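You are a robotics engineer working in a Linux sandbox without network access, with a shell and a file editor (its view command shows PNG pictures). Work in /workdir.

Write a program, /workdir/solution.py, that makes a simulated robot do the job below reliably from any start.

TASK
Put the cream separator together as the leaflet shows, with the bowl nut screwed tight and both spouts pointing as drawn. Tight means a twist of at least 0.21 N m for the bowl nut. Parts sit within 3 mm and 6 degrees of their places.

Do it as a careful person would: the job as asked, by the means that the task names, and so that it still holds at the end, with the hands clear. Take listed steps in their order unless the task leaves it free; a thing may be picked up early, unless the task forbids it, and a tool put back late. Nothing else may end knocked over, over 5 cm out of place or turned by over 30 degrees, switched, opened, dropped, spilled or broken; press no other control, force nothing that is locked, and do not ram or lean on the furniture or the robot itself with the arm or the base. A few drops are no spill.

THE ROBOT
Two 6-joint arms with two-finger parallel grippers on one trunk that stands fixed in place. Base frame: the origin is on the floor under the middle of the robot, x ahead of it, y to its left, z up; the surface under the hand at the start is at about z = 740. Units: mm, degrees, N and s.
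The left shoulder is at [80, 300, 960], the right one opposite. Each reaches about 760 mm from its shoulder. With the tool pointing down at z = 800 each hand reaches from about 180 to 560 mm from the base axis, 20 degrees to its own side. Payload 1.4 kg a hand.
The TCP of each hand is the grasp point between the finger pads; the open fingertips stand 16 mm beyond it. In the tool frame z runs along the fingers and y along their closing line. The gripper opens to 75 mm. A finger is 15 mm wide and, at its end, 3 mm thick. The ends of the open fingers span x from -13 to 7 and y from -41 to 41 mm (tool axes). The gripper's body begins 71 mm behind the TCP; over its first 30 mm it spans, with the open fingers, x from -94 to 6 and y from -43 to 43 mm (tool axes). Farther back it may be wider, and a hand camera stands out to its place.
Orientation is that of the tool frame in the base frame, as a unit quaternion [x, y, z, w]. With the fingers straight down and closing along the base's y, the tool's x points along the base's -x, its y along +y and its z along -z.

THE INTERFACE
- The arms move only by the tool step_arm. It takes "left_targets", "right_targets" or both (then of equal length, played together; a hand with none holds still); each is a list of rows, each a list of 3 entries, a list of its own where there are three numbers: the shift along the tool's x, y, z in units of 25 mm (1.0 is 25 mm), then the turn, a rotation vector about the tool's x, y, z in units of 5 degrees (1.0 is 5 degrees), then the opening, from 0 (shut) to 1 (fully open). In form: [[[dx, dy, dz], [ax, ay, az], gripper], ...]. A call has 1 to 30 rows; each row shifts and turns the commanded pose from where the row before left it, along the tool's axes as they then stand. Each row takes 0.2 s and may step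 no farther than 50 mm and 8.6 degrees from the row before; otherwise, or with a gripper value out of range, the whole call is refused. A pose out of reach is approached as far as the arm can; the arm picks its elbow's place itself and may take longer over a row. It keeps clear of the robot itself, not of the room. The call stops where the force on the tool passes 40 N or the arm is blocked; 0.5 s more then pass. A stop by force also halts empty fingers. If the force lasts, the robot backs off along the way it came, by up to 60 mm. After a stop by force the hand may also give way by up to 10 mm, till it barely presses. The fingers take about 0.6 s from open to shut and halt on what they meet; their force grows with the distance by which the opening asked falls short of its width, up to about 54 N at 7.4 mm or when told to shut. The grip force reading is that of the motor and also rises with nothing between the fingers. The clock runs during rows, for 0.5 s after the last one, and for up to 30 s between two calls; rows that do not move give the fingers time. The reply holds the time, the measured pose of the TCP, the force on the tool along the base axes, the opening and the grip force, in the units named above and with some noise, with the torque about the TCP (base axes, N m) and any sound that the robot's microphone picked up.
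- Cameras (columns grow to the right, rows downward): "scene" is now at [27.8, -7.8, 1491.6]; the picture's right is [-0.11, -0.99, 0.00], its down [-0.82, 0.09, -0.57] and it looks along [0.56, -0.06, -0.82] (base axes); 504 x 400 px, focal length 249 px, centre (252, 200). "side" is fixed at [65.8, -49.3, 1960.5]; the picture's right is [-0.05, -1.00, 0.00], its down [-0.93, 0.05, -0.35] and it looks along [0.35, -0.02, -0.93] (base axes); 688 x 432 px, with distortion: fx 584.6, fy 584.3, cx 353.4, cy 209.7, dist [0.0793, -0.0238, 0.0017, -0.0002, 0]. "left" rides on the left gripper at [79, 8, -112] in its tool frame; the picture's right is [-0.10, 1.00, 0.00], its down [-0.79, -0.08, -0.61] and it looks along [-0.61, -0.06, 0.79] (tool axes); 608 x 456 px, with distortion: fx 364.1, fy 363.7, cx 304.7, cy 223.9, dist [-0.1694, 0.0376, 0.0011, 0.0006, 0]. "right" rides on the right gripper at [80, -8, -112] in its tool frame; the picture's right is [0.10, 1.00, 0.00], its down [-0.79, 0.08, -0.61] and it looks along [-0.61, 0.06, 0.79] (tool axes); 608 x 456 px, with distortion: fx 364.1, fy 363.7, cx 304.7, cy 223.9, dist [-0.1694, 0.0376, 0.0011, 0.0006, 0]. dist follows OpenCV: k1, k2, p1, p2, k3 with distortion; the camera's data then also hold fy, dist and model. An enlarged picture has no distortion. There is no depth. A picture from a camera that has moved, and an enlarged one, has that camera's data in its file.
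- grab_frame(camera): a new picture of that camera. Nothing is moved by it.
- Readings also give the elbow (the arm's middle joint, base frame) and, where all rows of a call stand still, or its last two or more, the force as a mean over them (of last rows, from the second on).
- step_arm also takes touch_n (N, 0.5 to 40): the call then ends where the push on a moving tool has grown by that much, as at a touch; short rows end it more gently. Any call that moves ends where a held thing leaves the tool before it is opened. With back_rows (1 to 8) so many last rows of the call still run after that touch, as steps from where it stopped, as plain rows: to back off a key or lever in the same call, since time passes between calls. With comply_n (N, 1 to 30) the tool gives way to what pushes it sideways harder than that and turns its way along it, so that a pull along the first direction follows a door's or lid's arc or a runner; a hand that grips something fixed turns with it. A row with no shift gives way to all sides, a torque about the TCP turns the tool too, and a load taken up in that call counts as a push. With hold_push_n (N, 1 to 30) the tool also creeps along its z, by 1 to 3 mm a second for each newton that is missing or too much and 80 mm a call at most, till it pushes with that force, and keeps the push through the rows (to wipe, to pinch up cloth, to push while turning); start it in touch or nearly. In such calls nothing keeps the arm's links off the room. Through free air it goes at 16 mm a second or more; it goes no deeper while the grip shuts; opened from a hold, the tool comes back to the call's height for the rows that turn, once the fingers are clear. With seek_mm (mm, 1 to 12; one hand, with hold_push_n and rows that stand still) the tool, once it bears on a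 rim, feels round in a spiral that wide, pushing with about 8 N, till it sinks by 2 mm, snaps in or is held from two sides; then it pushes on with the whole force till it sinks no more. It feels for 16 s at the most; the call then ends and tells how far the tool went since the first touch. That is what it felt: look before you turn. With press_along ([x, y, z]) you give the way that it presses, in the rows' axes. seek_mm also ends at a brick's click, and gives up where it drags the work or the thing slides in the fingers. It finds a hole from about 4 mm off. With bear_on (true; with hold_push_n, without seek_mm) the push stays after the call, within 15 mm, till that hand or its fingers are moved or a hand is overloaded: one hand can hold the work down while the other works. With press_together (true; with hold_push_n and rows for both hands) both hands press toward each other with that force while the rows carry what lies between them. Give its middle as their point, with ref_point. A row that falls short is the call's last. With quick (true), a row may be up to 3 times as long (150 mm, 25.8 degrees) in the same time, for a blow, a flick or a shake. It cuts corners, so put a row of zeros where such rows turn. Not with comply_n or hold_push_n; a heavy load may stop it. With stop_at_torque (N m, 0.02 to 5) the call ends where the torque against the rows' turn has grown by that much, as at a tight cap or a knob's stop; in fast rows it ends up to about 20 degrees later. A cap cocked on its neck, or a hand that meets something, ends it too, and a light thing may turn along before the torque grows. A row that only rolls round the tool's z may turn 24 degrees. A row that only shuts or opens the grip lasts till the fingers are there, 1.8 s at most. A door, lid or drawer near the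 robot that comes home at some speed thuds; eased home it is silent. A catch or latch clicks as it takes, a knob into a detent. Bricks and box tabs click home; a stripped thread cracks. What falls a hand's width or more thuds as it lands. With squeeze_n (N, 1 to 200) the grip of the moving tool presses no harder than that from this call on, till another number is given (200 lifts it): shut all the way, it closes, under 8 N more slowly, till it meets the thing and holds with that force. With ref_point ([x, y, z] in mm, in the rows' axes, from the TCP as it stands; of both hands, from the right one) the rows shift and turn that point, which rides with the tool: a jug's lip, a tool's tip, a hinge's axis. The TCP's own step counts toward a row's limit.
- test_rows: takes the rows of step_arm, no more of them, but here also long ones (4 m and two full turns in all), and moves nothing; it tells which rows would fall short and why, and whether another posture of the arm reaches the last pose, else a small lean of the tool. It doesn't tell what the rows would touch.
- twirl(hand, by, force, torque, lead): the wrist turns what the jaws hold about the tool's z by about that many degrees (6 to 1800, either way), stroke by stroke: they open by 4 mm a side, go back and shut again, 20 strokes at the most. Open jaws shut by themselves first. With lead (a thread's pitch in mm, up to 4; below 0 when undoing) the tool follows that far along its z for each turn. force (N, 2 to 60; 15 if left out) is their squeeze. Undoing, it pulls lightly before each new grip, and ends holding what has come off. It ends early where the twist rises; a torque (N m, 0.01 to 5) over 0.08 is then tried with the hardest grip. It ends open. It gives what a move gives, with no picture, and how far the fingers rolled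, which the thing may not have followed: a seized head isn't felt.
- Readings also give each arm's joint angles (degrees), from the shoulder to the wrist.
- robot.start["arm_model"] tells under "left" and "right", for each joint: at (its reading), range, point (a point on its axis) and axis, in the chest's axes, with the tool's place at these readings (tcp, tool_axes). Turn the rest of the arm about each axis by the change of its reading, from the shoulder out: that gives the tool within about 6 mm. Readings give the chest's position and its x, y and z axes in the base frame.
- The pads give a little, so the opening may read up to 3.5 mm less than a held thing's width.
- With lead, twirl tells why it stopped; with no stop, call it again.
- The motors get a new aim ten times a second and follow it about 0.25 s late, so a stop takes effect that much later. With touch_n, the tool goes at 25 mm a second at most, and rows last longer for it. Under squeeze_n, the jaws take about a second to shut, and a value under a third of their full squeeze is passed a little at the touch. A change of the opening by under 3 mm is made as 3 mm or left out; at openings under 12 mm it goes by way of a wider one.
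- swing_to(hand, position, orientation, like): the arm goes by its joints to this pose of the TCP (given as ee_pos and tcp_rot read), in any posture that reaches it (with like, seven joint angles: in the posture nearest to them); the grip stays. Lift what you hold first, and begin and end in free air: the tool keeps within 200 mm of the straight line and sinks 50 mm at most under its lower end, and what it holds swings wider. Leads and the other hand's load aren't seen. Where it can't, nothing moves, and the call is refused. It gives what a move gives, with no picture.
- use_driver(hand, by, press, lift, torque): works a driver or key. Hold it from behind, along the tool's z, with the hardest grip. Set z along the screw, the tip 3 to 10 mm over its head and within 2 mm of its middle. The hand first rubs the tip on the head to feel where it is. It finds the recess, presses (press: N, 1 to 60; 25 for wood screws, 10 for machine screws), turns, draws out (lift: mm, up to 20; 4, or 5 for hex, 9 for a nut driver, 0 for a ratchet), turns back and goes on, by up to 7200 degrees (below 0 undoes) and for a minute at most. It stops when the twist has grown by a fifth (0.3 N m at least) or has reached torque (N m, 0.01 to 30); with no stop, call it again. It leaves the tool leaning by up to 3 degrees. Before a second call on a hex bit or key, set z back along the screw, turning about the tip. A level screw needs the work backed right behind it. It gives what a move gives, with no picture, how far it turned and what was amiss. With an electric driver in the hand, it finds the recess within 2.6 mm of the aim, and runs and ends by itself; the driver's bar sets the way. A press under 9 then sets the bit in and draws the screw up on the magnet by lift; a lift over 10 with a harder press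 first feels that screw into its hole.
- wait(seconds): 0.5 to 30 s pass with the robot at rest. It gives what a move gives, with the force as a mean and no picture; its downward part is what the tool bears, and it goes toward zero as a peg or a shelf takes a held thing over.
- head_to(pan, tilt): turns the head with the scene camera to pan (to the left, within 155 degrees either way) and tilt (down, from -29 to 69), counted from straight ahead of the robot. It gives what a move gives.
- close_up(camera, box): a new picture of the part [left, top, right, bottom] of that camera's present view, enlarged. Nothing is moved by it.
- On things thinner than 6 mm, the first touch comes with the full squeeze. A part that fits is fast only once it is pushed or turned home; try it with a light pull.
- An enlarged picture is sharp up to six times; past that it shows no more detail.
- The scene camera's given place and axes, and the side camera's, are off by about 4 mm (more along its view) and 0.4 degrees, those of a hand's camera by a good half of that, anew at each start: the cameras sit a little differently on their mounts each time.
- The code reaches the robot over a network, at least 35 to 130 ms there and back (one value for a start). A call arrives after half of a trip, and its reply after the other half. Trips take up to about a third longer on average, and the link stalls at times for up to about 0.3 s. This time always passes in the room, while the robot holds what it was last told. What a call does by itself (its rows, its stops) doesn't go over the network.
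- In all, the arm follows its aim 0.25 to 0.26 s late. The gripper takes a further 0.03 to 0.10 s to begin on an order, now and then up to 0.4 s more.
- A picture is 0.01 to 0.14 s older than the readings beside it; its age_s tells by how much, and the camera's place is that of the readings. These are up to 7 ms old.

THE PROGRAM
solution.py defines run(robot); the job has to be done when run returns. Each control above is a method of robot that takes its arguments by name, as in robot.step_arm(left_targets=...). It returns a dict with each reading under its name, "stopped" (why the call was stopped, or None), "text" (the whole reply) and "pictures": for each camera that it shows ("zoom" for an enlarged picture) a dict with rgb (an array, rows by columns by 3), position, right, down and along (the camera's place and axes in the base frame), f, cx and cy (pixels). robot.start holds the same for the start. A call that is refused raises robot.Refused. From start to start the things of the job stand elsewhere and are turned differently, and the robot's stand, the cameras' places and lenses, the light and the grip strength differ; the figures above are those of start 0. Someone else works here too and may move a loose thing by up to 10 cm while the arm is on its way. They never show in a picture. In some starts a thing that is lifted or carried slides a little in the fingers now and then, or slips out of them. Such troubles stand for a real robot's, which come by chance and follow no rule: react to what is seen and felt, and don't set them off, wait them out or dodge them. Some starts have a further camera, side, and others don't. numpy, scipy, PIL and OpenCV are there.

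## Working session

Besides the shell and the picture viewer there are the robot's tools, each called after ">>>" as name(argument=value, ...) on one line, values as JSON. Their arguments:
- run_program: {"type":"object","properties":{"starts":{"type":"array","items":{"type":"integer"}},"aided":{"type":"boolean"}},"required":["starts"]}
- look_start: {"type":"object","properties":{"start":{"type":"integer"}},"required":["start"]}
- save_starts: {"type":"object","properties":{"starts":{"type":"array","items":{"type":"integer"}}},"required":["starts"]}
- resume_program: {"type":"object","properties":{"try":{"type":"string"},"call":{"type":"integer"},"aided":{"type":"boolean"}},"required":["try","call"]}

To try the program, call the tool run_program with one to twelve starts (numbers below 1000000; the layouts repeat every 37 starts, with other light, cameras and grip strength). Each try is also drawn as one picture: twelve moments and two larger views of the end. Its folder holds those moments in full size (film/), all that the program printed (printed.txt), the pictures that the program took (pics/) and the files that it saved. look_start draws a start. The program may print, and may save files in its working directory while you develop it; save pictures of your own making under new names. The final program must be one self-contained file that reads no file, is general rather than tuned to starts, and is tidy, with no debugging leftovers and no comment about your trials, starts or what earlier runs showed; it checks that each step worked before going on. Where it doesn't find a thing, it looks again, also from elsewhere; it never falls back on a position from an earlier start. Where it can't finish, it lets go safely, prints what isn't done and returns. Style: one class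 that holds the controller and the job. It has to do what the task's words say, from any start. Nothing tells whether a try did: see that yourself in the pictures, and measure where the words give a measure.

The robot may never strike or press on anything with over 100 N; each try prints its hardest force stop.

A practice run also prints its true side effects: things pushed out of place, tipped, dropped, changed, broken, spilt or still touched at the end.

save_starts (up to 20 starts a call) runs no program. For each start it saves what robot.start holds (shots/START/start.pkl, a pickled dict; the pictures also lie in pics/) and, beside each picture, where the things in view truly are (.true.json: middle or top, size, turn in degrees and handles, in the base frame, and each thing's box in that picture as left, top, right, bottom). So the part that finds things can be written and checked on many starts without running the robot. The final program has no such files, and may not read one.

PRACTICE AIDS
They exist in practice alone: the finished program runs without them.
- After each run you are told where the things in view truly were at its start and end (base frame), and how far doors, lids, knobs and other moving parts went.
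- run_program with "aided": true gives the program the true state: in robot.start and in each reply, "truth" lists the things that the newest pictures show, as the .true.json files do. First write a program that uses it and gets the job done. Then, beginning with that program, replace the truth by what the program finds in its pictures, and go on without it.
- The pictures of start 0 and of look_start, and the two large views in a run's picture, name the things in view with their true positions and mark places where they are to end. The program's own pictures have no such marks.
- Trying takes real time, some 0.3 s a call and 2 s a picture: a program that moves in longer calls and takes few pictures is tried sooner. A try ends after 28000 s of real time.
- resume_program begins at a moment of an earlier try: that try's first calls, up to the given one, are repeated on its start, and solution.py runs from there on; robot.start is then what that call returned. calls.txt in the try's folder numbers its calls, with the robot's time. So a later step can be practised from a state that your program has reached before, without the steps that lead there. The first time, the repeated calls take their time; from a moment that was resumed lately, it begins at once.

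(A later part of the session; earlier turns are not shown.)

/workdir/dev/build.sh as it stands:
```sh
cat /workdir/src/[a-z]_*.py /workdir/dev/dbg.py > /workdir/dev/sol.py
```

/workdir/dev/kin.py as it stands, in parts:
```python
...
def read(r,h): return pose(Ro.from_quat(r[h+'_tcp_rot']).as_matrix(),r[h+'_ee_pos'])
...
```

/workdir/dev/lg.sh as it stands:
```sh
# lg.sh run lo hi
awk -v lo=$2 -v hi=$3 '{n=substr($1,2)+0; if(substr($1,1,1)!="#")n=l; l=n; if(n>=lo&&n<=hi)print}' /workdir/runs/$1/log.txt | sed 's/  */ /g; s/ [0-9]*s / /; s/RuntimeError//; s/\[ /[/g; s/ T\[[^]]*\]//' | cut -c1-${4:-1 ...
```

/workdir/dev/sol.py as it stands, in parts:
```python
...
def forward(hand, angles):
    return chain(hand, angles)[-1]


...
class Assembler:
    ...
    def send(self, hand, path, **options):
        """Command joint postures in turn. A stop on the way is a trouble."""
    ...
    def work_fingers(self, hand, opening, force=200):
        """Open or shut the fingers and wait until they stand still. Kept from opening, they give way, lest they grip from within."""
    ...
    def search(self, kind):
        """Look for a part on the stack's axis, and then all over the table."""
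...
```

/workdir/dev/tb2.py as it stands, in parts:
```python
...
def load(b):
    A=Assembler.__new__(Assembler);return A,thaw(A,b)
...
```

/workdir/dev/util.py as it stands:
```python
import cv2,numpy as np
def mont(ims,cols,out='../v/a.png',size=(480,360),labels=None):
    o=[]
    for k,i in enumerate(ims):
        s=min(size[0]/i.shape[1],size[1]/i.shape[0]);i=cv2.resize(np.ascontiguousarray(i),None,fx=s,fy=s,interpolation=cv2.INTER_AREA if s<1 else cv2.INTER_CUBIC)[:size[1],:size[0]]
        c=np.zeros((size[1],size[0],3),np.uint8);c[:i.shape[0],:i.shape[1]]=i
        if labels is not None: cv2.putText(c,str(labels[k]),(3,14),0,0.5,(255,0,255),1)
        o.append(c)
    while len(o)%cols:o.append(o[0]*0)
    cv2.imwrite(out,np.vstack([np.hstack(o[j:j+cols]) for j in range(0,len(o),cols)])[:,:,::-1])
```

View /workdir/runs/043_start108/film.png

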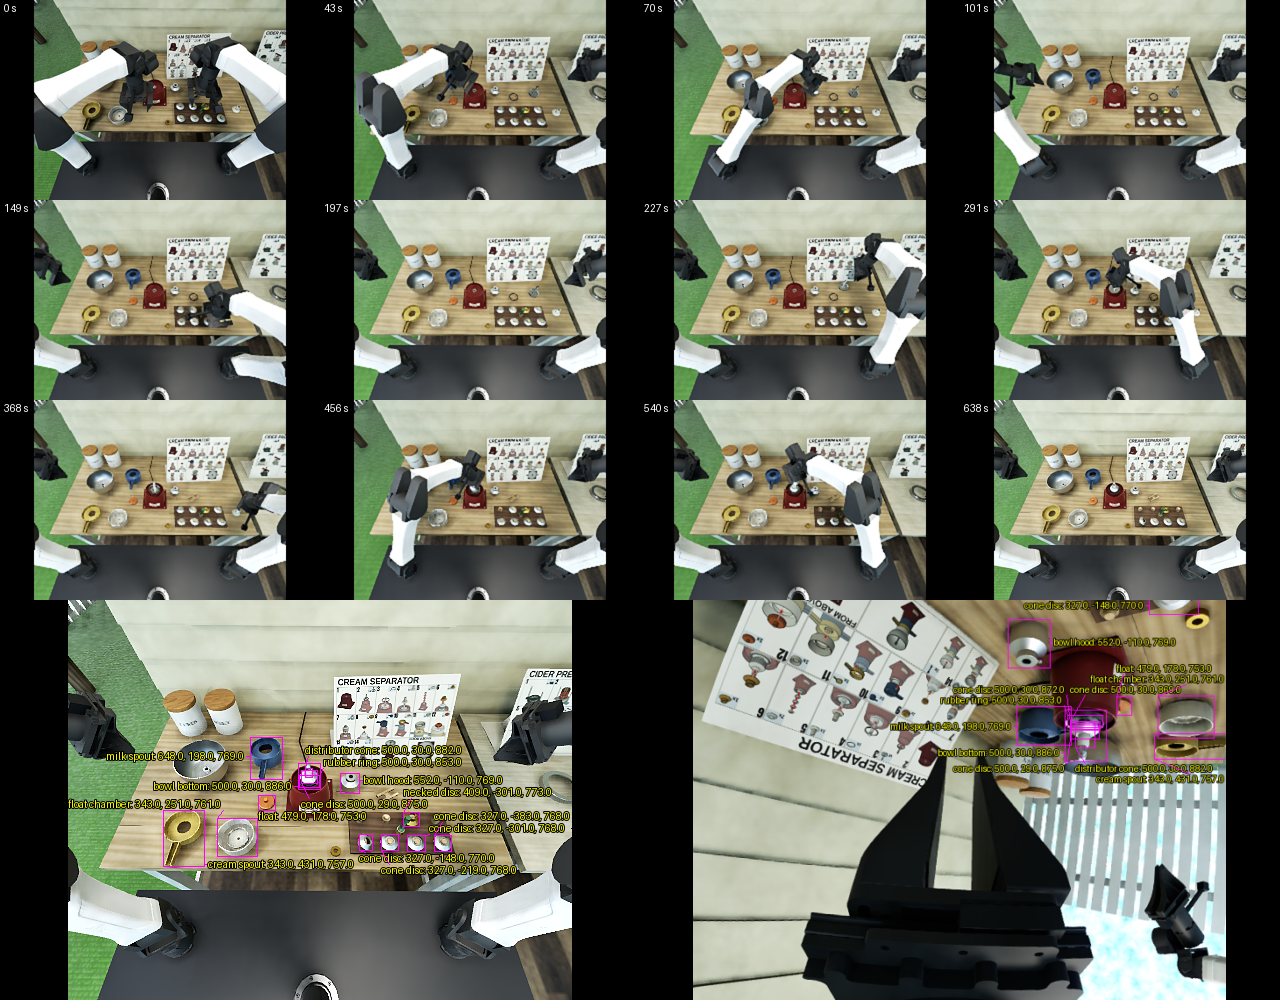

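```bash
cd /workdir/dev; sed -n 290,424p ../runs/043_start108/calls.txt | awk '{printf "%s:%d:%s ", $1,$2,substr($4,1,2)}'; echo; ls ../runs/043_start108/pics/*.png | xargs -n1 basename | sort -n | tail -70 | tr '\n' ' '; echo; grep -c grab_frame ../runs/043_*/calls.txt; ls *.py | tr '\n' ' '; cat off.py | head -60
```

```text
290:499:st 291:500:st 292:501:st 293:502:st 294:503:st 295:504:st 296:506:st 297:506:cl 298:506:cl 299:512:st 300:514:st 301:517:st 302:517:cl 303:519:st 304:520:st 305:521:st 306:522:st 307:523:st 308:524:st 309:524:st 310:525:st 311:527:st 312:528:st 313:530:st 314:530:cl 315:537:st 316:537:cl 317:537:cl 318:540:st 319:540:st 320:541:st 321:542:st 322:543:st 323:544:st 324:544:st 325:546:st 326:546:cl 327:546:cl 328:549:st 329:549:st 330:550:st 331:551:st 332:552:st 333:553:st 334:553:st 335:554:st 336:555:st 337:556:st 338:557:st 339:557:st 340:559:st 341:560:st 342:561:cl 343:561:cl 344:569:st 345:570:st 346:576:st 347:576:cl 348:578:st 349:579:st 350:579:st 351:580:st 352:582:st 353:583:st 354:583:st 355:584:st 356:585:st 357:586:st 358:586:st 359:590:st 360:591:st 361:592:st 362:593:st 363:598:st 364:598:cl 365:599:st 366:601:st 367:606:st 368:608:st 369:608:cl 370:608:cl 371:609:cl 372:609:cl 373:610:cl 374:610:cl 375:611:cl 376:611:cl 377:612:cl 378:612:cl 379:613:cl 380:613:cl 381:614:cl 382:614:cl 383:615:cl 384:615:cl 385:616:cl 386:616:cl 387:618:cl 388:618:cl 389:619:cl 390:619:cl 391:620:cl 392:620:cl 393:621:cl 394:621:cl 395:622:cl 396:622:cl 397:623:cl 398:623:cl 399:624:cl 400:624:cl 401:625:cl 402:626:cl 403:627:cl 404:627:cl 405:628:cl 406:628:cl 407:629:cl 408:629:cl 409:630:cl 410:630:cl 411:631:cl 412:631:cl 413:632:cl 414:633:cl 415:634:cl 416:634:cl 417:635:cl 418:635:cl 419:636:cl 420:636:cl 421:637:cl 422:637:cl 423:638:cl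 424:638:cl 
315_zoom.png 316_zoom.png 330_zoom.png 331_zoom.png 336_zoom.png 348_zoom.png 350_zoom.png 351_zoom.png 361_zoom.png 362_zoom.png 377_zoom.png 378_zoom.png 383_zoom.png 400_zoom.png 406_zoom.png 407_zoom.png 408_zoom.png 409_zoom.png 410_zoom.png 411_zoom.png 412_zoom.png 413_zoom.png 414_zoom.png 415_zoom.png 416_zoom.png 417_zoom.png 418_zoom.png 419_zoom.png 420_zoom.png 421_zoom.png 422_zoom.png 423_zoom.png 424_zoom.png 425_zoom.png 426_zoom.png 427_zoom.png 428_zoom.png 429_zoom.png 430_zoom.png 431_zoom.png 432_zoom.png 433_zoom.png 434_zoom.png 435_zoom.png 436_zoom.png 437_zoom.png 438_zoom.png 439_zoom.png 440_zoom.png 441_zoom.png 442_zoom.png 443_zoom.png 444_zoom.png 445_zoom.png 446_zoom.png 447_zoom.png 448_zoom.png 450_zoom.png 451_zoom.png 452_zoom.png 453_zoom.png 454_zoom.png 455_zoom.png 456_zoom.png 457_zoom.png 458_zoom.png 459_zoom.png 460_zoom.png 461_zoom.png 462_zoom.png 
../runs/043_start102/calls.txt:25
../runs/043_start103/calls.txt:25
../runs/043_start104/calls.txt:25
../runs/043_start105/calls.txt:25
../runs/043_start106/calls.txt:25
../runs/043_start107/calls.txt:26
../runs/043_start108/calls.txt:26
../runs/043_start109/calls.txt:26
../runs/043_start110/calls.txt:25
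../runs/043_start111/calls.txt:26
../runs/043_start112/calls.txt:27
../runs/043_start113/calls.txt:26
ba.py blk.py cal0.py col.py core0.py corner.py cupfit.py cups.py cv.py dbg.py dry.py e1.py e2.py e3.py e4.py e5.py e6.py e7.py e8.py ed.py endm.py feas.py fitk.py kin.py lay.py lie.py ls.py mot.py odd.py off.py pl.py pm.py prof.py r1.py r2.py r3.py r4.py r5.py r6.py sb.py sfm.py slides.py sol.py sol_028.py sol_036.py sol_043.py stats_.py sv.py t.py t1.py t2.py tankfit.py tb.py tb2.py trav.py trav2.py util.py import os,pickle,time,glob
os.environ.get('NB') or os.system('sh /workdir/dev/build.sh')
from sol import *
from util import mont
np.set_printoptions(precision=2,suppress=True,linewidth=200)
TRUTH=pickle.load(open('/workdir/dev/truth.pkl','rb'))
NAMES={'bowl bottom':'bottom','rubber ring':'ring','distributor cone':'cone','cone disc':'disc','necked disc':'neck','bowl hood':'hood','milk spout':'milk','cream spout':'cream','float chamber':'chamber','float':'float','bowl nut':'nut','tank stopper':'plug','supply tank':'tank'}
def foot(t):
    c=np.array(t['centre'],float);c[2]=t['foot_top_z'][0]
    if 'spout' in t['name']:c-=33*rot(t['yaw']*UP)[:,0]
    return c
def fake(s):return Assembler(Record(start=pickle.load(open('/workdir/shots/%d/start.pkl'%(s%37),'rb'))))
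def draw(A,view,things=None,k=1,marks=False,box=None):
    im=view.lens['rgb'];o=np.zeros(2)
    if box is not None:
        box=np.maximum(np.array(box).astype(int),0);im=im[box[1]:box[3],box[0]:box[2]];o=box[:2]
    im=cv2.resize(im,None,fx=k,fy=k,interpolation=cv2.INTER_CUBIC);C=A.camera_frame(view)[0]
    ms=view.marks if marks else [A.edges_of(view,C,t,450) for t in (A.things if things is None else things)]
    for m in ms:
        if not m:continue
        P=project(view.lens,apply(A.seen_from(view,C,m.thing),m.points))
        for i,p in enumerate(P):cv2.circle(im,tuple((((p-o+.5)*k-.5)*16).astype(int).tolist()),14,(0,255,0) if not hasattr(m,'hits') or m.hits[i] else (255,0,255),-1,cv2.LINE_AA,4)
    return im
def crop(A,view,t,size=300,**k):
    C=A.camera_frame(view)[0];X=apply(A.seen_from(view,C,t),t.form.middle);p=project(view.lens,X);r=t.form.bound*1.1*view.lens['f']/X[2]
    return draw(A,view,k.pop('things',[t]),size/2/r,box=np.r_[p-r,p+r],**k)
def fingers(A):return [g for h in HANDS for g in A.arms[h].grip[:2]]
def poserr(A,s):
    P=[(spot(t)[:2],min((foot(x)[:2] for x in TRUTH[s%37] if NAMES[x['name']]==t.kind),key=lambda x:norm(x-spot(t)[:2]))) for t in A.things if t.kind in [NAMES[x['name']] for x in TRUTH[0]]]
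    a,b=(np.array(P)@[1,1j]).T;k=np.polyfit(b-450,a-b,1);r=a-b-np.polyval(k,b-450)
    return 'shift %.1f %.1f scale %.2f%% rot %.2f rms %.2f max %.2f'%(k[1].real,k[1].imag,100*k[0].real,57.3*k[0].imag,abs(r).std()+abs(r).mean()*0+np.sqrt((abs(r)**2).mean())*0,abs(r).max())
_S={}
def RD(d):return '/workdir/runs/%03d_start%d'%d if isinstance(d,tuple) else '/workdir/runs/'+d
_J={}
def pic(d,l):
    import json
    if d not in _J:_J[d]=[(f,json.load(open(f))) for f in sorted(glob.glob(RD(d)+'/pics/*.json')) if 'true' not in f]
    if l.get('n'):
        calls=[int(x.split()[0]) for x in open(RD(d)+'/calls.txt') if x.split()[-1] in('close_up','grab_frame')]
        F=sorted(_J[d],key=lambda x:int(os.path.basename(x[0]).split('_')[0]));k=calls.index(l['n']-1)-len(calls) if l['n']-1 in calls else -1e9
        if -k<=len(F) and abs(F[k][1]['cx']-l['cx'])+norm(np.array(F[k][1]['position'])-l['position'])<1:l['rgb']=cv2.imread(F[k][0][:-4]+'png')[:,:,::-1].copy();return
        print('pic?',d,l['n'])
    e,f=min((abs(j['f']-l['f'])+abs(j['cx']-l['cx'])+abs(j['cy']-l['cy'])+norm(np.array(j['position'])-l['position']),f) for f,j in _J[d])
    assert e<1,e
    l['rgb']=cv2.imread(f[:-4]+'png')[:,:,::-1].copy()
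def at(d,n,tag='fit'):
    "state at picture n"
    if d not in _S:_S[d]=snaps(RD(d))
    A=Assembler.__new__(Assembler);x=thaw(A,[b for m,t,b in _S[d] if m==n-(tag in('fit','pre')) and t==tag][-1])
    if tag in('fit','pre'):
        for v in x[0]:pic(d,v.lens)
    return (A,*x)
def show(L,cols=2,size=(608,456),allthings=False):
    ims=[];lab=[]
    for d,n in L:
        A,V,t=at(d,n)
        for v in V:ims.append(draw(A,v,A.things if allthings else [t]));lab.append('%s %d %s'%(d,n,v.camera[0]))
    mont(ims,cols,size=size,labels=lab)
def loads(f):
    f=open(f,'rb');o=[]
```

```bash
cd /workdir/dev; python - <<'E'
import cv2,numpy as np
from util import mont
N=[383,400,406,407,408,409,410,411]
mont([cv2.imread(f'../runs/043_start108/pics/{n}_zoom.png')[...,::-1] for n in N],4,size=(480,360),labels=list(map(str,N)))
E
```

```text
(no output)
```

View /workdir/v/a.png

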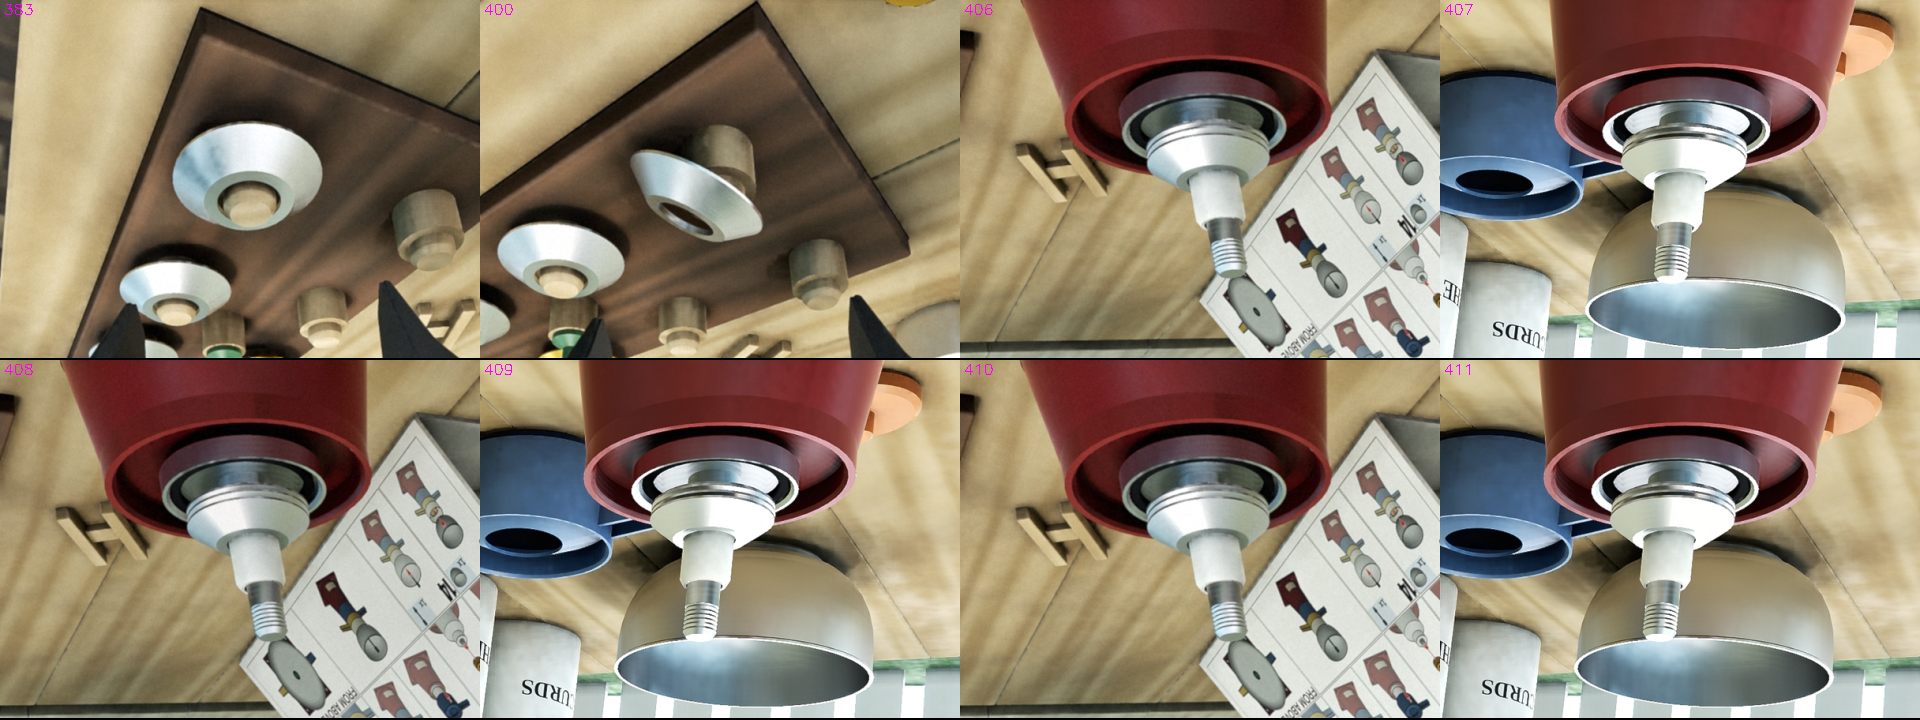

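```bash
cd /workdir/dev; grep -n "def likeness" -A48 ../src/e_see.py; grep -n "def novelty" -A14 ../src/*.py | cut -d- -f3-; grep -n "def seat" -A6 ../src/*.py| cut -d- -f3-; grep -n "def missing" -A6 ../src/*.py| cut -d- -f3-; sed -n 1,34p ../src/d_parts.py
```

```text
229:    def likeness(self, view, thing, shifts=np.zeros((1, 3)), step=1.0):
230-        """How well the picture shows a thing at each shift from its pose, for shifts a step apart."""
231-        camera, alone = self.camera_frame(view)[0], abs(shifts).max() > 30
232-        relative, mark = self.seen_from(view, camera, thing), self.edges_of(view, camera, thing, 200, alone)
233-        if mark is None:
234-            return np.zeros(len(shifts))
235-        shifts = np.float32(shifts @ camera[:3, :3])[:, None]
236-        score = np.ones(len(shifts))
237-        if thing.form.colour:
238-            skin = apply(relative, surface(thing.form, 90))
239-            skin = np.float32(skin[self.visible(view, camera, skin, thing, alone)])
240-            if len(skin) < 4:
241-                return np.zeros(len(shifts))
242-            field = self.filtered(view, colour_field, thing.form.colour, view.wood, view.near)
243-            score = sample(field, project(view.lens, skin + shifts)).mean(1)
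244-            score = np.sqrt(score) * (score > 0.2)
245-        likely = np.flatnonzero(score)
246-        nx, ny = across(view.lens, relative, mark.points, mark.tangents)[1].T
247-        wanted = np.float32(np.c_[nx * nx - ny * ny, 2 * nx * ny]).ravel() / (len(nx) + 4)
248-        points = np.float32(apply(relative, mark.points))
249-        for start in range(0, len(likely), 400):
250-            field, some = self.filtered(view, edge_field, max(1, round(0.55 * step * mark.scale))), likely[start:start + 400]
251-            score[some] *= sample(field, project(view.lens, points + shifts[some])).reshape(len(some), -1) @ wanted
252-        return score
253-
254-    def novelty(self, view, thing):
255-        """The share of a thing's edges in a view that no known thing accounts for."""
256-        camera = self.camera_frame(view)[0]
257-        marks = [self.edges_of(view, camera, other, 2000) for other in [thing] + self.things]
258-        own, *known = [project(view.lens, apply(self.seen_from(view, camera, mark.thing), mark.points)) if mark else np.zeros((1, 2))
259-                       for mark in marks]
260-        return np.mean(norm(own[:, None] - np.vstack(known), axis=2).min(1) > 3 + marks[0].scale / 2) if marks[0] else 0
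../src/e_see.py:254:    def novelty(self, view, thing):
        """The share of a thing's edges in a view that no known thing accounts for."""
        camera = self.camera_frame(view)[0]
        marks = [self.edges_of(view, camera, other, 2000) for other in [thing] + self.things]
        own, *known = [project(view.lens, apply(self.seen_from(view, camera, mark.thing), mark.points)) if mark else np.zeros((1, 2))
                       for mark in marks]
        return np.mean(norm(own[:, None] - np.vstack(known), axis=2).min(1) > 3 + marks[0].scale / 2) if marks[0] else 0
../src/h_plan.py:4:    def seat(self, kind):
        """Where the foot of the next part of a kind belongs: on the axis, drawn toward that of the topmost cup."""
        below = sum(thing.kind == kind for thing in self.stack)
        cup_offset = spot([thing for thing in self.stack if thing.form.radius > 50][-1]) - spot(self.base)
        return spot(self.base) + cup_offset * (0.7, 0.7, 0) + (HANDLING[kind].seat + 3 * below) * UP

    def amiss(self, thing):
../src/f_find.py:40:    def missing(self):
        return [kind for kind in SEARCH_ORDER if sum(thing.kind == kind for thing in self.things) < PARTS.count(kind)]

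    def find_parts(self, view):
        for kind in self.missing():
            for score, thing in self.sightings(view, kind, self.cells(kind)):
                if score > 0.27 and kind in self.missing() and all(norm(spot(other) - spot(thing)) > 20 for other in self.loose()):


# ------------------------------------------------------------------ handling


def handling(kind, height, point, width, opening, force, seat, caught, stops,
             wall=0.0, drop=0.0, tilts=(15, 70), twist=0, play=0.0, weight=0.0, heading=None):
    """How a part is taken and fitted.

    It is gripped at a height over its foot, with a point of the tool, across its axis or on
    a wall at that radius. Its foot pauses at the stops, stays on the stack once it is caught,
    and is let go a drop above its seat; these heights count from the table. Fitting may take
    a twist and leaves some play. A heading counts from the base's.
    """
    return Record(**locals())


HANDLING = {way.kind: way for way in (
    handling("bottom", 34, (1, 0, 8), 14, 42, 200, 106, 115, [126], twist=65),
    handling("ring", 2, (2, 0, 12), 4, 15, 10, 110.5, 126, [192, 131], wall=29.6, drop=11, tilts=(10, 45)),
    handling("cone", 20, (0, 0, 8), 21, 45, 25, 122.8, 140, [188]),
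    handling("disc", 1, (2, 0, 10), 52, 66, 18, 124, 157, [188, 160], drop=4.5, tilts=(5, 45)),
    handling("neck", 17.5, (2, 0, 10), 27, 45, 18, 144.6, 157, [188, 160], tilts=(5, 55)),
    handling("hood", 53.5, (2, 0, 9), 35, 55, 30, 114.8, 128, [190, 138]),
    handling("nut", 7.5, (3, 0, 11), 32, 48, 14, 185, 186.2, [194, 192], tilts=(5, 45), twist=70),
    handling("milk", 53.5, (0, 0, 10), 4, 17, 200, 105, 110, [192, 119], wall=54.3, play=0.7, weight=0.6, heading=90),
    handling("cream", 27, (0, 0, 8), 4, 18, 200, 157, 162, [192, 171], wall=54.3, play=0.9, weight=0.4, heading=-90),
    handling("chamber", 33, (-1, 0, 7), 4, 20, 200, 184, 189, [198], wall=54.3, play=1.3, weight=0.4),
    handling("float", 20.5, (2, 0, 10), 14, 34, 20, 193.8, 200, [232, 210], tilts=(5, 55), play=1.5),
    handling("tank", 71, (-3, 0, 3), 4, 22, 200, 220, 225, [260, 234], wall=86.5, play=1.5, weight=2.0),
    handling("plug", 81, (1, 0, 8), 18, 38, 25, 229.6, 244.5, [260, 255], drop=10.5, tilts=(15, 85), play=1.5),
)}
# The heights at which a toppled part can be gripped across its whole width.
RIMS = {"cone": 1, "neck": 1, "hood": 12, "float": 5}
```

```bash
cd /workdir/dev; sh lg.sh 039_start100 283 420 150 | grep -v " at \[\|stack \[" | head -70; grep -h -B7 "fingers missed" ../runs/03[3-9]*/log.txt | grep "grip disc\|settle\|work_fingers\|missed" | cut -c1-110 | head -60
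```

```text
#283 work_fingers right 45 -> 45.10
#287 see cone pic288 0.57 0.57 [-0. -0.2 123. ] lean [-0. 0.2]
#287 accept cone -> True
#287 install disc
#287 plan disc -> r t25 s0 h-20 y60 c4.4
#287 grip disc r t25 s0 h-20 y60 c4.4
#289 see disc pic290 0.80 [-98.8 -437.1 22.9] lean [0. -0.] d [-0.8 -0.6 -0.1] 0
#292 settle 2 [-0.5 0. -0.1] [-0.1 0.4 0.3]
#298 settle 5 [-0.2 -0.3 0.2] [-0.2 -0. -0.3]
#300 work_fingers right 0 18 -> 25.60
#300 !! grip ('the fingers missed it')
#300 recover disc
#301 work_fingers right 66.00 -> 65.60
#302 plan disc -> r t25 s0 h-50 y90 c4.6
#302 grip disc r t25 s0 h-50 y90 c4.6
#304 see disc pic305 0.12 [-99. -436.3 22.8] lean [0. -0.] d [-0.1 0.8 -0. ] 0
#304 !! grip ('it is not where it was expected')
#304 recover disc
#305 work_fingers right 66.00 -> 65.60
#306 search disc
#308 work_fingers right 14.00 -> 13.60
#310 see disc pic311 0.38 0.24 [1.8 -0.4 123. ] lean [-2.4 -0.2]
#312 see disc pic313 0.40 0.23 [1.8 -0.5 123.2] lean [-3. -0.4]
#312 accept disc -> True
#312 install disc
#312 plan disc -> r t20 s0 h30 y10 c4.6
#312 grip disc r t20 s0 h30 y10 c4.6
#314 see disc pic315 0.76 [-111.6 -273.7 22.9] lean [0. 0.] d [-0.8 -0.1 -0.1] 0
#315 settle 0 [-0. 0.2 -0.3] [-0. 0.4 -0.1]
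#316 settle 0 [0.4 -0.2 0.1] [0. -0.2 -0.1]
#318 work_fingers right 0 18 -> 51.20
#320 see disc pic321 0.69 [-111. -272.5 49.2] lean [0.4 0.2] d [0.6 0.5 -0.8] 1
#320 put_on disc r t20 s0 h30 y10 c4.6
#321 align disc r t20 s0 h30 y10 c4.6 188
#323 see disc pic324 0.54 0.62 [-4.4 -1.5 200.7] lean [0. -0.2] d [-0.4 -0.4 0.4] 1
#327 settle 3 [0.8 0.2 0.8] [0.2 -0.1 0.2]
#327 align disc r t20 s0 h30 y10 c4.6 160
#330 see disc pic331 0.47 0.62 [-0.5 0.4 155.8] lean [0.5 0.4] d [0.5 0.6 -0.4] 0
#333 settle 3 [-0.3 -0.3 -0.8] [-0.1 0.1 -0.1]
#333 lower disc [449.9 24.1 871.5]
#341 lower -> True
#341 let_go disc
#342 work_fingers right 66 -> 66.20
#346 see disc pic347 0.64 0.60 [0. -0. 124.2] lean [0. 0.2]
#346 !! accept ('it is not where it was expected')
#346 accept disc -> EXC
#346 recover disc
#347 work_fingers right 66.20 -> 66.20
#348 search disc
#350 work_fingers right 14.00 -> 14.20
#352 see disc pic353 0.65 0.17 [-0.4 1.5 125. ] lean [0.2 0. ]
#361 tumble pic354 0.83 [410.5 -418.7 749.1] lean 179 dir -51 cpu 4
#361 tumble pic354 0.31 [425.5 -419. 761.6] lean 52 dir -30 cpu 4
#361 tumble pic354 0.00 [537.6 -324.9 760.7] lean 125 dir 179 cpu 4
#361 tumble pic354 0.08 [430.6 23.8 889.2] lean 144 dir 30 cpu 4
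#361 tumble pic354 0.34 [392.6 -406.7 765. ] lean 146 dir 161 cpu 5
#361 tumble pic354 0.01 [548. -285.9 766.5] lean 77 dir 16 cpu 4
#361 inspect pic354 disc
#365 tumble pic366 0.89 [413.1 -420.3 742.9] lean 178 dir -34 cpu 9
#365 plan disc -> r t-140 s0 h-80 y176 c51.9 relay [469.6 -300.8 766. ] lean 90
#365 grip disc r t-140 s0 h-80 y176 c51.9 relay [469.6 -300.8 766. ] lean 90
#367 see disc pic368 0.69 [-37.5 -445.4 10.1] lean [-0. -0.] d [-0.5 -1. -0.1] 2
#370 settle 2 [0. 0.3 -0. ] [0.2 0.1 0.1]
#375 settle 4 [-0.6 0.2 -0. ] [0.1 0.1 -0.1]
#377 work_fingers right 0 18 -> 50.20
#379 see disc pic380 0.63 [-38.5 -444.9 37.1] lean [0.7 0.3] d [-0.4 -0.4 -0.3] 1
#379 set_aside disc r t-140 s0 h-80 y176 c51.9 relay [469.6 -300.8 766. ] lean 90
#381 see disc pic382 0.50 [19.7 -327.9 81.8] lean [-10. 56.4] d [0.1 0. 0. ] 0
#384 settle 2 [0.1 -0.5 1.1] [-0. -0.2 0.1]
#384 lower disc [469.6 -300.8 779.2]
#100 261s     settle 0 [-1.1 -0.1 -0.6] [ 0.2 -0.  -0.3]
#107 267s     settle 6 [ 1.6 -0.4 -0. ] [-0.2 -0.3  0.2]
#109 273s   work_fingers right 0 14 -> 40.70
#109 273s   !! grip RuntimeError('the fingers missed it')
#1240 2923s     settle 4 [1.1 0.5 4.1] [ 0.2 -0.4  0.1]
#1247 2930s     settle 6 [1.4 0.4 4.6] [ 0.2 -0.4 -0.1]
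#1248 2931s   work_fingers right 0 200 -> 0.00
#1248 2931s   !! grip RuntimeError('the fingers missed it')
#1256 3004s   work_fingers right 14.00 -> 13.90
#1261 3013s     settle 2 [-0.4 -0.2  1.1] [-0.3 -0.1  0.2]
#1265 3017s     settle 3 [-3.4  0.8 -4.6] [ 0.3  1.2 -0.2]
#1266 3018s   work_fingers left 0 200 -> 0.00
#1266 3018s   !! grip RuntimeError('the fingers missed it')
#1296 3142s     settle 2 [-0.2  0.2  1.1] [ 0.  -0.4  0.1]
#1303 3149s     settle 6 [ 0.5 -1.8 -0.3] [-0.1  0.1 -0.6]
#1304 3150s   work_fingers right 0 200 -> 0.00
#1304 3150s   !! grip RuntimeError('the fingers missed it')
#135 309s     settle 3 [-0.4  0.8  1.5] [ 0.2 -0.  -0. ]
#139 313s     settle 3 [-3.3 -0.7 -3.2] [-0.3  0.8  0.2]
#140 314s   work_fingers right 0 10 -> 0.00
#140 314s   !! grip RuntimeError('the fingers missed it')
#704 1365s  grip disc r t-120 s0 h-10 y133 c62.6 cr relay [ 596.  -232.2  766. ] lean 90
#707 1399s     settle 0 [0.7 0.7 0.9] [ 0.2 -0.1  0.2]
#713 1404s     settle 5 [-0.3 -0.5 -0.6] [-0.4  0.4 -0.1]
#715 1408s   work_fingers right 0 18 -> 30.10
#715 1408s   !! grip RuntimeError('the fingers missed it')
#288 558s   work_fingers right 66 -> 66.50
#289 559s  grip disc r t110 s0 h-30 y15 c12.0 relay [ 545.7 -371.1  762.4] lean 61
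#293 567s     settle 1 [-0.8  0.  -1.1] [ 0.   0.4 -0.1]
#296 570s     settle 2 [0.4 0.6 0.1] [-0.2  0.1  0.1]
#297 575s   work_fingers right 0 18 -> 0.00
#297 575s   !! grip RuntimeError('the fingers missed it')
#298 576s   work_fingers right 66 -> 65.70
#299 578s  grip disc r t110 s0 h-40 y21 c13.1 relay [ 545.7 -371.1  762.4] lean 61
#304 589s     settle 2 [ 0.4 -0.6  0.7] [ 0.  -0.1 -0. ]
#311 595s     settle 6 [0.8 1.5 1.3] [ 0.3 -0.   0.1]
#312 600s   work_fingers right 0 18 -> 0.00
#312 600s   !! grip RuntimeError('the fingers missed it')
#313 601s   work_fingers right 66 -> 65.70
#314 602s  grip disc r t115 s0 h-40 y44 c15.0 relay [ 545.7 -372.6  762.4] lean 61
#320 613s     settle 3 [0.1 0.1 0.5] [ 0.1 -0.1  0.1]
#322 615s     settle 1 [ 0.6  0.3 -0.2] [-0.1 -0.2  0.1]
#323 620s   work_fingers right 0 18 -> 0.00
#323 620s   !! grip RuntimeError('the fingers missed it')
#324 621s   work_fingers right 66 -> 66.50
#325 622s  grip disc r t110 s0 h-40 y23 c16.3 relay [ 545.7 -371.1  762.4] lean 61
#334 638s     settle 6 [ 0.1 -0.7  1.3] [-0.1 -0.1 -0.2]
#337 641s     settle 2 [-0.4  0.5 -0.8] [0.2 0.1 0. ]
#338 645s   work_fingers right 0 18 -> 0.00
#338 645s   !! grip RuntimeError('the fingers missed it')
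#339 647s   work_fingers right 66 -> 65.70
#340 648s  grip disc r t110 s0 h-40 y23 c17.9 relay [ 545.7 -371.1  762.4] lean 61
#349 664s     settle 6 [-0.7  0.2  1. ] [-0.   0.2 -0.2]
#353 668s     settle 3 [-0.6  0.4 -0.5] [0.1 0.2 0. ]
#354 672s   work_fingers right 0 18 -> 0.40
#354 672s   !! grip RuntimeError('the fingers missed it')
#355 674s   work_fingers right 66 -> 66.10
#356 675s  grip disc r t110 s0 h-10 y-5 c13.8 relay [ 545.7 -371.1  762.4] lean 61
#361 685s     settle 2 [-0.5  0.2 -0.7] [-0.   0.4  0.3]
#362 687s     settle 0 [ 0.  -0.1 -0.3] [ 0.1 -0.1 -0.2]
```

```bash
cd /workdir/dev; sed -n 35,140p ../src/d_parts.py; grep -n "def work_fingers" -A24 ../src/g_move.py | cut -d- -f2-
```

```text
PITCH = 2.0
NUT_TRAVEL = 11.3
TIGHT = 0.38
# Shifting a part in a figure of eight, unlike in a circle, leaves the one below it unturned.
WIGGLE = [rot(angle * UP)[:, 0] for angle in (60, 0, -60, 120, 180, 240)]


def by_rim(way):
    width = 2 * SHAPES[way.kind].radius
    return Record(**dict(vars(way), height=RIMS[way.kind], width=width, opening=min(width + 14, SPAN)))


def sunk(way, tool):
    """How far the fingertips, the fingers' roots or the camera would reach into the table."""
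    corners = np.r_[box((-4.5, 6.5), (-way.width / 2, way.width / 2), [15]), box([-97], (-43, 43), [-50]), [(99, 0, -99)]]
    return max(0, TABLE - apply(tool, corners)[:, 2].min())


def grasp(way, place, heading, tilt, side=0):
    """The tool's pose for gripping a part; heading and tilt count as if the part stood upright."""
    return unturned(place) @ slanted(way.height * UP, heading, tilt) @ pose((0, side * way.wall, 0) - np.array(way.point))


def closes(way, tilt):
    """Whether the fingers can shut across a part without first meeting a wider piece of it."""
    skin, balls = apply(inv(grasp(way, np.eye(4), 0, tilt)), surface(SHAPES[way.kind], 800)), hand_balls("left", 0)
    wider = skin[abs(skin[:, 1]) > way.width / 2 + 4]
    return (norm(wider[:, None, ::2] - balls[:, :3:2], axis=2) > balls[:, 3]).all()


def approach(way, tool, steep=False):
    """The tool's poses for a look at a part, just above it, and in its grasp as far as the table allows."""
    tool = raised(tool, sunk(way, tool))
    above = raised(tool, min(SHAPES[way.kind].height - way.height + 17, 36))
    return raised(above, 25) if steep else above @ pose((0, 0, -45)), above, tool


def delivery(way, tool, foot, fitting):
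    """The tool's poses for bringing a part to a foot, working it there and drawing back."""
    twisted = [swung(tool, foot, -way.twist)] if fitting and way.twist else []
    return [raised(tool, TABLE + way.stops[0] + 10 - foot[2] if fitting else 40), *twisted, *approach(way, tool)]
161:    def work_fingers(self, hand, opening, force=200):
        """Open or shut the fingers and wait until they stand still. Kept from opening, they give way, lest they grip from within."""
        arm = self.arms[hand]
        arm.opening = float(opening)
        for _ in range(5):
            before = self.reply[hand + "_opening"]
            self.send(hand, [arm.command], squeeze_n=force)
            if min(abs(self.reply[hand + "_opening"] - np.array([before, opening]))) < 0.7:
                break
        if self.reply[hand + "_opening"] < opening - 3:
            arm.opening = max(0, self.reply[hand + "_opening"] - 3.5)
            self.send(hand, [arm.command] * 3)
        return self.reply[hand + "_opening"]
```

```bash
cd /workdir/dev; cat > dg.py <<'E'
import glob,re,numpy as np,pickle
np.set_printoptions(precision=1,suppress=True,linewidth=200)
R=[]
for d in sorted(glob.glob('../runs/03[4-9]*/log.txt')):
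    t=open(d).read()
    for m in re.finditer(r'#(\d+) \d+s +grip disc (\w) t(\d+) s0 h(-?\d+) y\S+ c\S+( cr)?\n(?:.*work_fingers.*\n)?.*see disc.*?\[(.*?)\].*\n.*settle (\d).*\n.*settle (\d) \[(.*?)\].*\n.*-> ([\d.]+)\n(.*)\n',t):
        p=np.array(m[6].split(),float)
        if abs(p[2]-23)>2:continue
        k=re.search(r'lean \[(.*?)\] d \[(.*?)\]',m[11]);v=np.array((k[1]+' '+k[2]).split(),float) if k else np.full(5,np.nan)
        R.append((d[8:-8],m[1],m[2],int(m[3]),int(m[4]),int(m[7]),int(m[8]),float(m[10]),v))
print(len(R))
for n in range(7):
    S=[r for r in R if r[6]==n];V=np.array([r[8] for r in S]);print(n,len(S),'open',np.percentile([r[7] for r in S],[0,10,50,100]),'rms',np.sqrt(np.nanmean(V**2,0)),'max',np.nanmax(abs(V),0))
for n in sorted({r[3] for r in R}):
    S=[r for r in R if r[3]==n];V=np.array([r[8] for r in S]);print('tilt',n,len(S),'open',np.percentile([r[7] for r in S],[0,10,50,100]),'mean',np.nanmean(V,0),'max',np.nanmax(abs(V),0))
for r in R:
    if not(r[7]>49.5 and abs(r[8][:2]).max()<4 and abs(r[8][2:]).max()<2.5):print(*r)
from sol import *
f=open('../runs/039_start100/send.pkl','rb')
while 1:
    r=pickle.load(f)
    if r[0]>302:break
    if r[0]>=289:print(r[0],r[1],forward(r[2],r[7])[:3,3],forward(r[2],r[6][-1])[:3,3],r[8],r[9],r[10])
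E
python dg.py
```

```text
331
0 76 open [49.1 50.2 51.  51.3] rms [1.4 1.4 0.5 0.6 0.8] max [7.7 9.1 1.2 1.9 2.1]
1 84 open [50.  50.2 50.8 51.3] rms [1.3 1.7 0.5 0.6 0.5] max [5.6 7.6 1.1 2.  2. ]
2 55 open [50.  50.2 50.8 51.3] rms [1.3 2.  0.4 0.6 0.5] max [4.  5.8 1.5 1.4 1.7]
3 33 open [49.9 50.1 50.7 51.3] rms [0.5 1.2 0.6 0.6 0.7] max [1.5 6.  1.4 1.4 1.8]
4 23 open [50.1 50.2 50.8 51.3] rms [0.7 0.8 0.5 0.7 0.5] max [2.3 3.5 1.5 2.3 1.4]
5 22 open [25.6 50.1 50.8 51.2] rms [1.  1.5 0.5 1.  0.5] max [3.1 3.6 1.7 2.2 1.4]
6 38 open [50.  50.2 50.8 51.2] rms [1.  1.7 0.4 0.8 0.8] max [3.3 5.8 1.4 2.9 2.8]
tilt 10 1 open [50.5 50.5 50.5 50.5] mean [ 1.3 -0.5  0.   0.  -0.3] max [1.3 0.5 0.  0.  0.3]
tilt 15 20 open [50.2 50.2 50.9 51.3] mean [ 0.1 -0.4  0.   0.1 -0.2] max [1.2 7.6 0.9 1.  2. ]
tilt 20 86 open [50.  50.2 50.9 51.3] mean [ 0.1 -0.1  0.2  0.1 -0.1] max [2.5 3.5 1.5 2.3 1.8]
tilt 25 100 open [25.6 50.2 50.8 51.3] mean [ 0.8 -1.1  0.2  0.1 -0.2] max [7.7 9.1 1.2 2.  2.1]
tilt 30 56 open [49.9 50.3 50.8 51.3] mean [ 0.4 -0.8 -0.2  0.1 -0.1] max [4.  6.  1.4 1.9 2. ]
tilt 35 24 open [50.  50.3 50.9 51.2] mean [ 0.  -0.9 -0.   0.2 -0.2] max [1.6 5.6 1.4 1.4 1.8]
tilt 40 29 open [50.  50.2 50.7 51.3] mean [ 0.1 -0.6  0.2  0.4  0. ] max [5.4 5.8 1.2 1.8 1.6]
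tilt 45 15 open [50.  50.1 50.3 51. ] mean [ 0.1 -1.  -0.1  0.   0.2] max [0.9 3.9 1.7 2.9 2.8]
034_start39 285 l 25 -60 1 1 50.7 [ 3.5 -5.1  0.7 -2.  -0.7]
034_start44 390 l 30 -70 1 1 50.7 [ 0.9 -4.7 -0.2  0.5  0.1]
034_start47 218 l 40 -90 5 6 50.2 [-0.2 -4.2  0.2  1.3 -0.1]
034_start47 403 l 30 -70 2 0 50.9 [ 1.5 -4.5 -0.   1.2 -0.3]
034_start48 169 l 25 -60 5 1 50.5 [ 5.  -6.4 -0.4  0.8 -0.2]
034_start50 356 l 30 -70 5 3 50.7 [ 1.5 -6.  -0.2  0.5  0.6]
035_start56 1002 r 25 -20 2 0 51.0 [ 7.7 -1.7 -0.5 -0.  -0. ]
037_start71 187 l 30 -50 2 2 51.2 [ 3.2 -4.7  0.1  0.9 -0. ]
037_start71 339 l 30 -60 2 2 50.5 [ 4.  -4.9 -0.1  1.  -0.3]
037_start72 424 r 15 10 0 1 50.2 [ 1.1 -7.6  0.5  0.  -2. ]
037_start76 323 l 25 -60 1 1 50.8 [ 2.6 -4.2 -0.2  0.1 -0.5]
037_start82 191 r 25 -40 3 0 49.1 [ 3.6 -9.1 -0.1 -0.3  0.7]
038_start79 433 l 40 -70 6 6 51.1 [ 2.1 -5.8 -0.2  1.8  1.4]
038_start83 400 r 40 80 3 0 50.7 [ 5.4 -1.2 -0.3  1.6  0.6]
038_start84 450 l 30 -70 1 2 50.9 [ 1.7 -4.6  0.   1.   0.3]
038_start89 291 l 25 -60 2 2 50.7 [ 3.9 -5.8 -0.2  0.8 -0.7]
039_start100 287 r 25 -20 2 5 25.6 [nan nan nan nan nan]
039_start101 200 l 25 -50 1 2 51.0 [ 3.7 -5.  -0.4  0.9 -0.2]
039_start90 180 r 25 -30 1 1 50.3 [ 5.6 -1.9 -0.6  0.5 -0.2]
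039_start91 429 l 35 -70 5 2 50.8 [ 1.3 -5.6  0.3  0.9 -0.2]
039_start98 395 l 25 -60 1 2 50.5 [ 3.6 -4.7 -0.1  0.3  0.4]
039_start99 230 l 45 -90 1 6 50.1 [-0.  -0.7  0.4 -2.9  2.8]
290 grip [ 343.4 -418.6  810.9] [ 345.9 -421.7  813.3] [-1.2, 0.2, 1.4] [0.04, 0.03, 0.0] 66.2
291 grip [ 350.9 -420.   814.7] [ 352.1 -421.8  816.6] [1.0, -0.3, 0.3] [0.04, 0.06, -0.06] 66.2
292 grip [ 348.9 -418.4  813.9] [ 349.1 -420.6  818.9] [2.0, -0.2, -0.5] [0.01, 0.01, 0.0] 66.2
293 grip [ 347.  -418.3  787.1] [ 345.7 -419.7  787. ] [-0.6, 0.1, 0.1] [0.01, 0.04, -0.01] 66.2
294 grip [ 347.  -418.   786.3] [ 346.6 -419.2  787.2] [-0.5, -0.5, 1.0] [0.04, 0.04, 0.0] 66.2
295 grip [ 349.3 -419.2  788. ] [ 351.  -420.6  789.8] [-1.4, 0.2, 0.2] [0.03, -0.03, 0.01] 66.2
296 grip [ 349.6 -418.8  787.8] [ 346.4 -418.6  787. ] [-0.3, -0.6, 0.6] [-0.03, -0.03, 0.03] 66.2
297 grip [ 347.  -416.4  785.7] [ 345.9 -416.6  786.3] [-1.3, 0.3, 0.2] [-0.04, -0.02, 0.04] 66.2
298 grip [ 348.2 -418.2  787. ] [ 350.1 -420.1  789.2] [-2.0, 1.0, 0.8] [-0.02, 0.0, -0.04] 66.2
299 work_fingers [ 350.1 -418.5  788.2] [ 350.1 -420.1  789.2] [0.0, -0.2, 0.4] [0.11, -0.04, 0.01] 25.6
300 work_fingers [ 350.1 -418.6  788.2] [ 350.1 -420.1  789.2] [0.2, -0.3, 0.5] [0.05, -0.02, 0.04] 25.6
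301 work_fingers [ 350.1 -418.6  788.2] [ 350.1 -420.1  789.2] [0.6, 0.1, -0.6] [0.0, 0.01, -0.02] 65.6
302 recover [ 349.3 -418.4  808.3] [ 352.6 -421.1  814.9] [0.5, 0.5, -1.2] [0.01, -0.03, 0.01] 65.6
```

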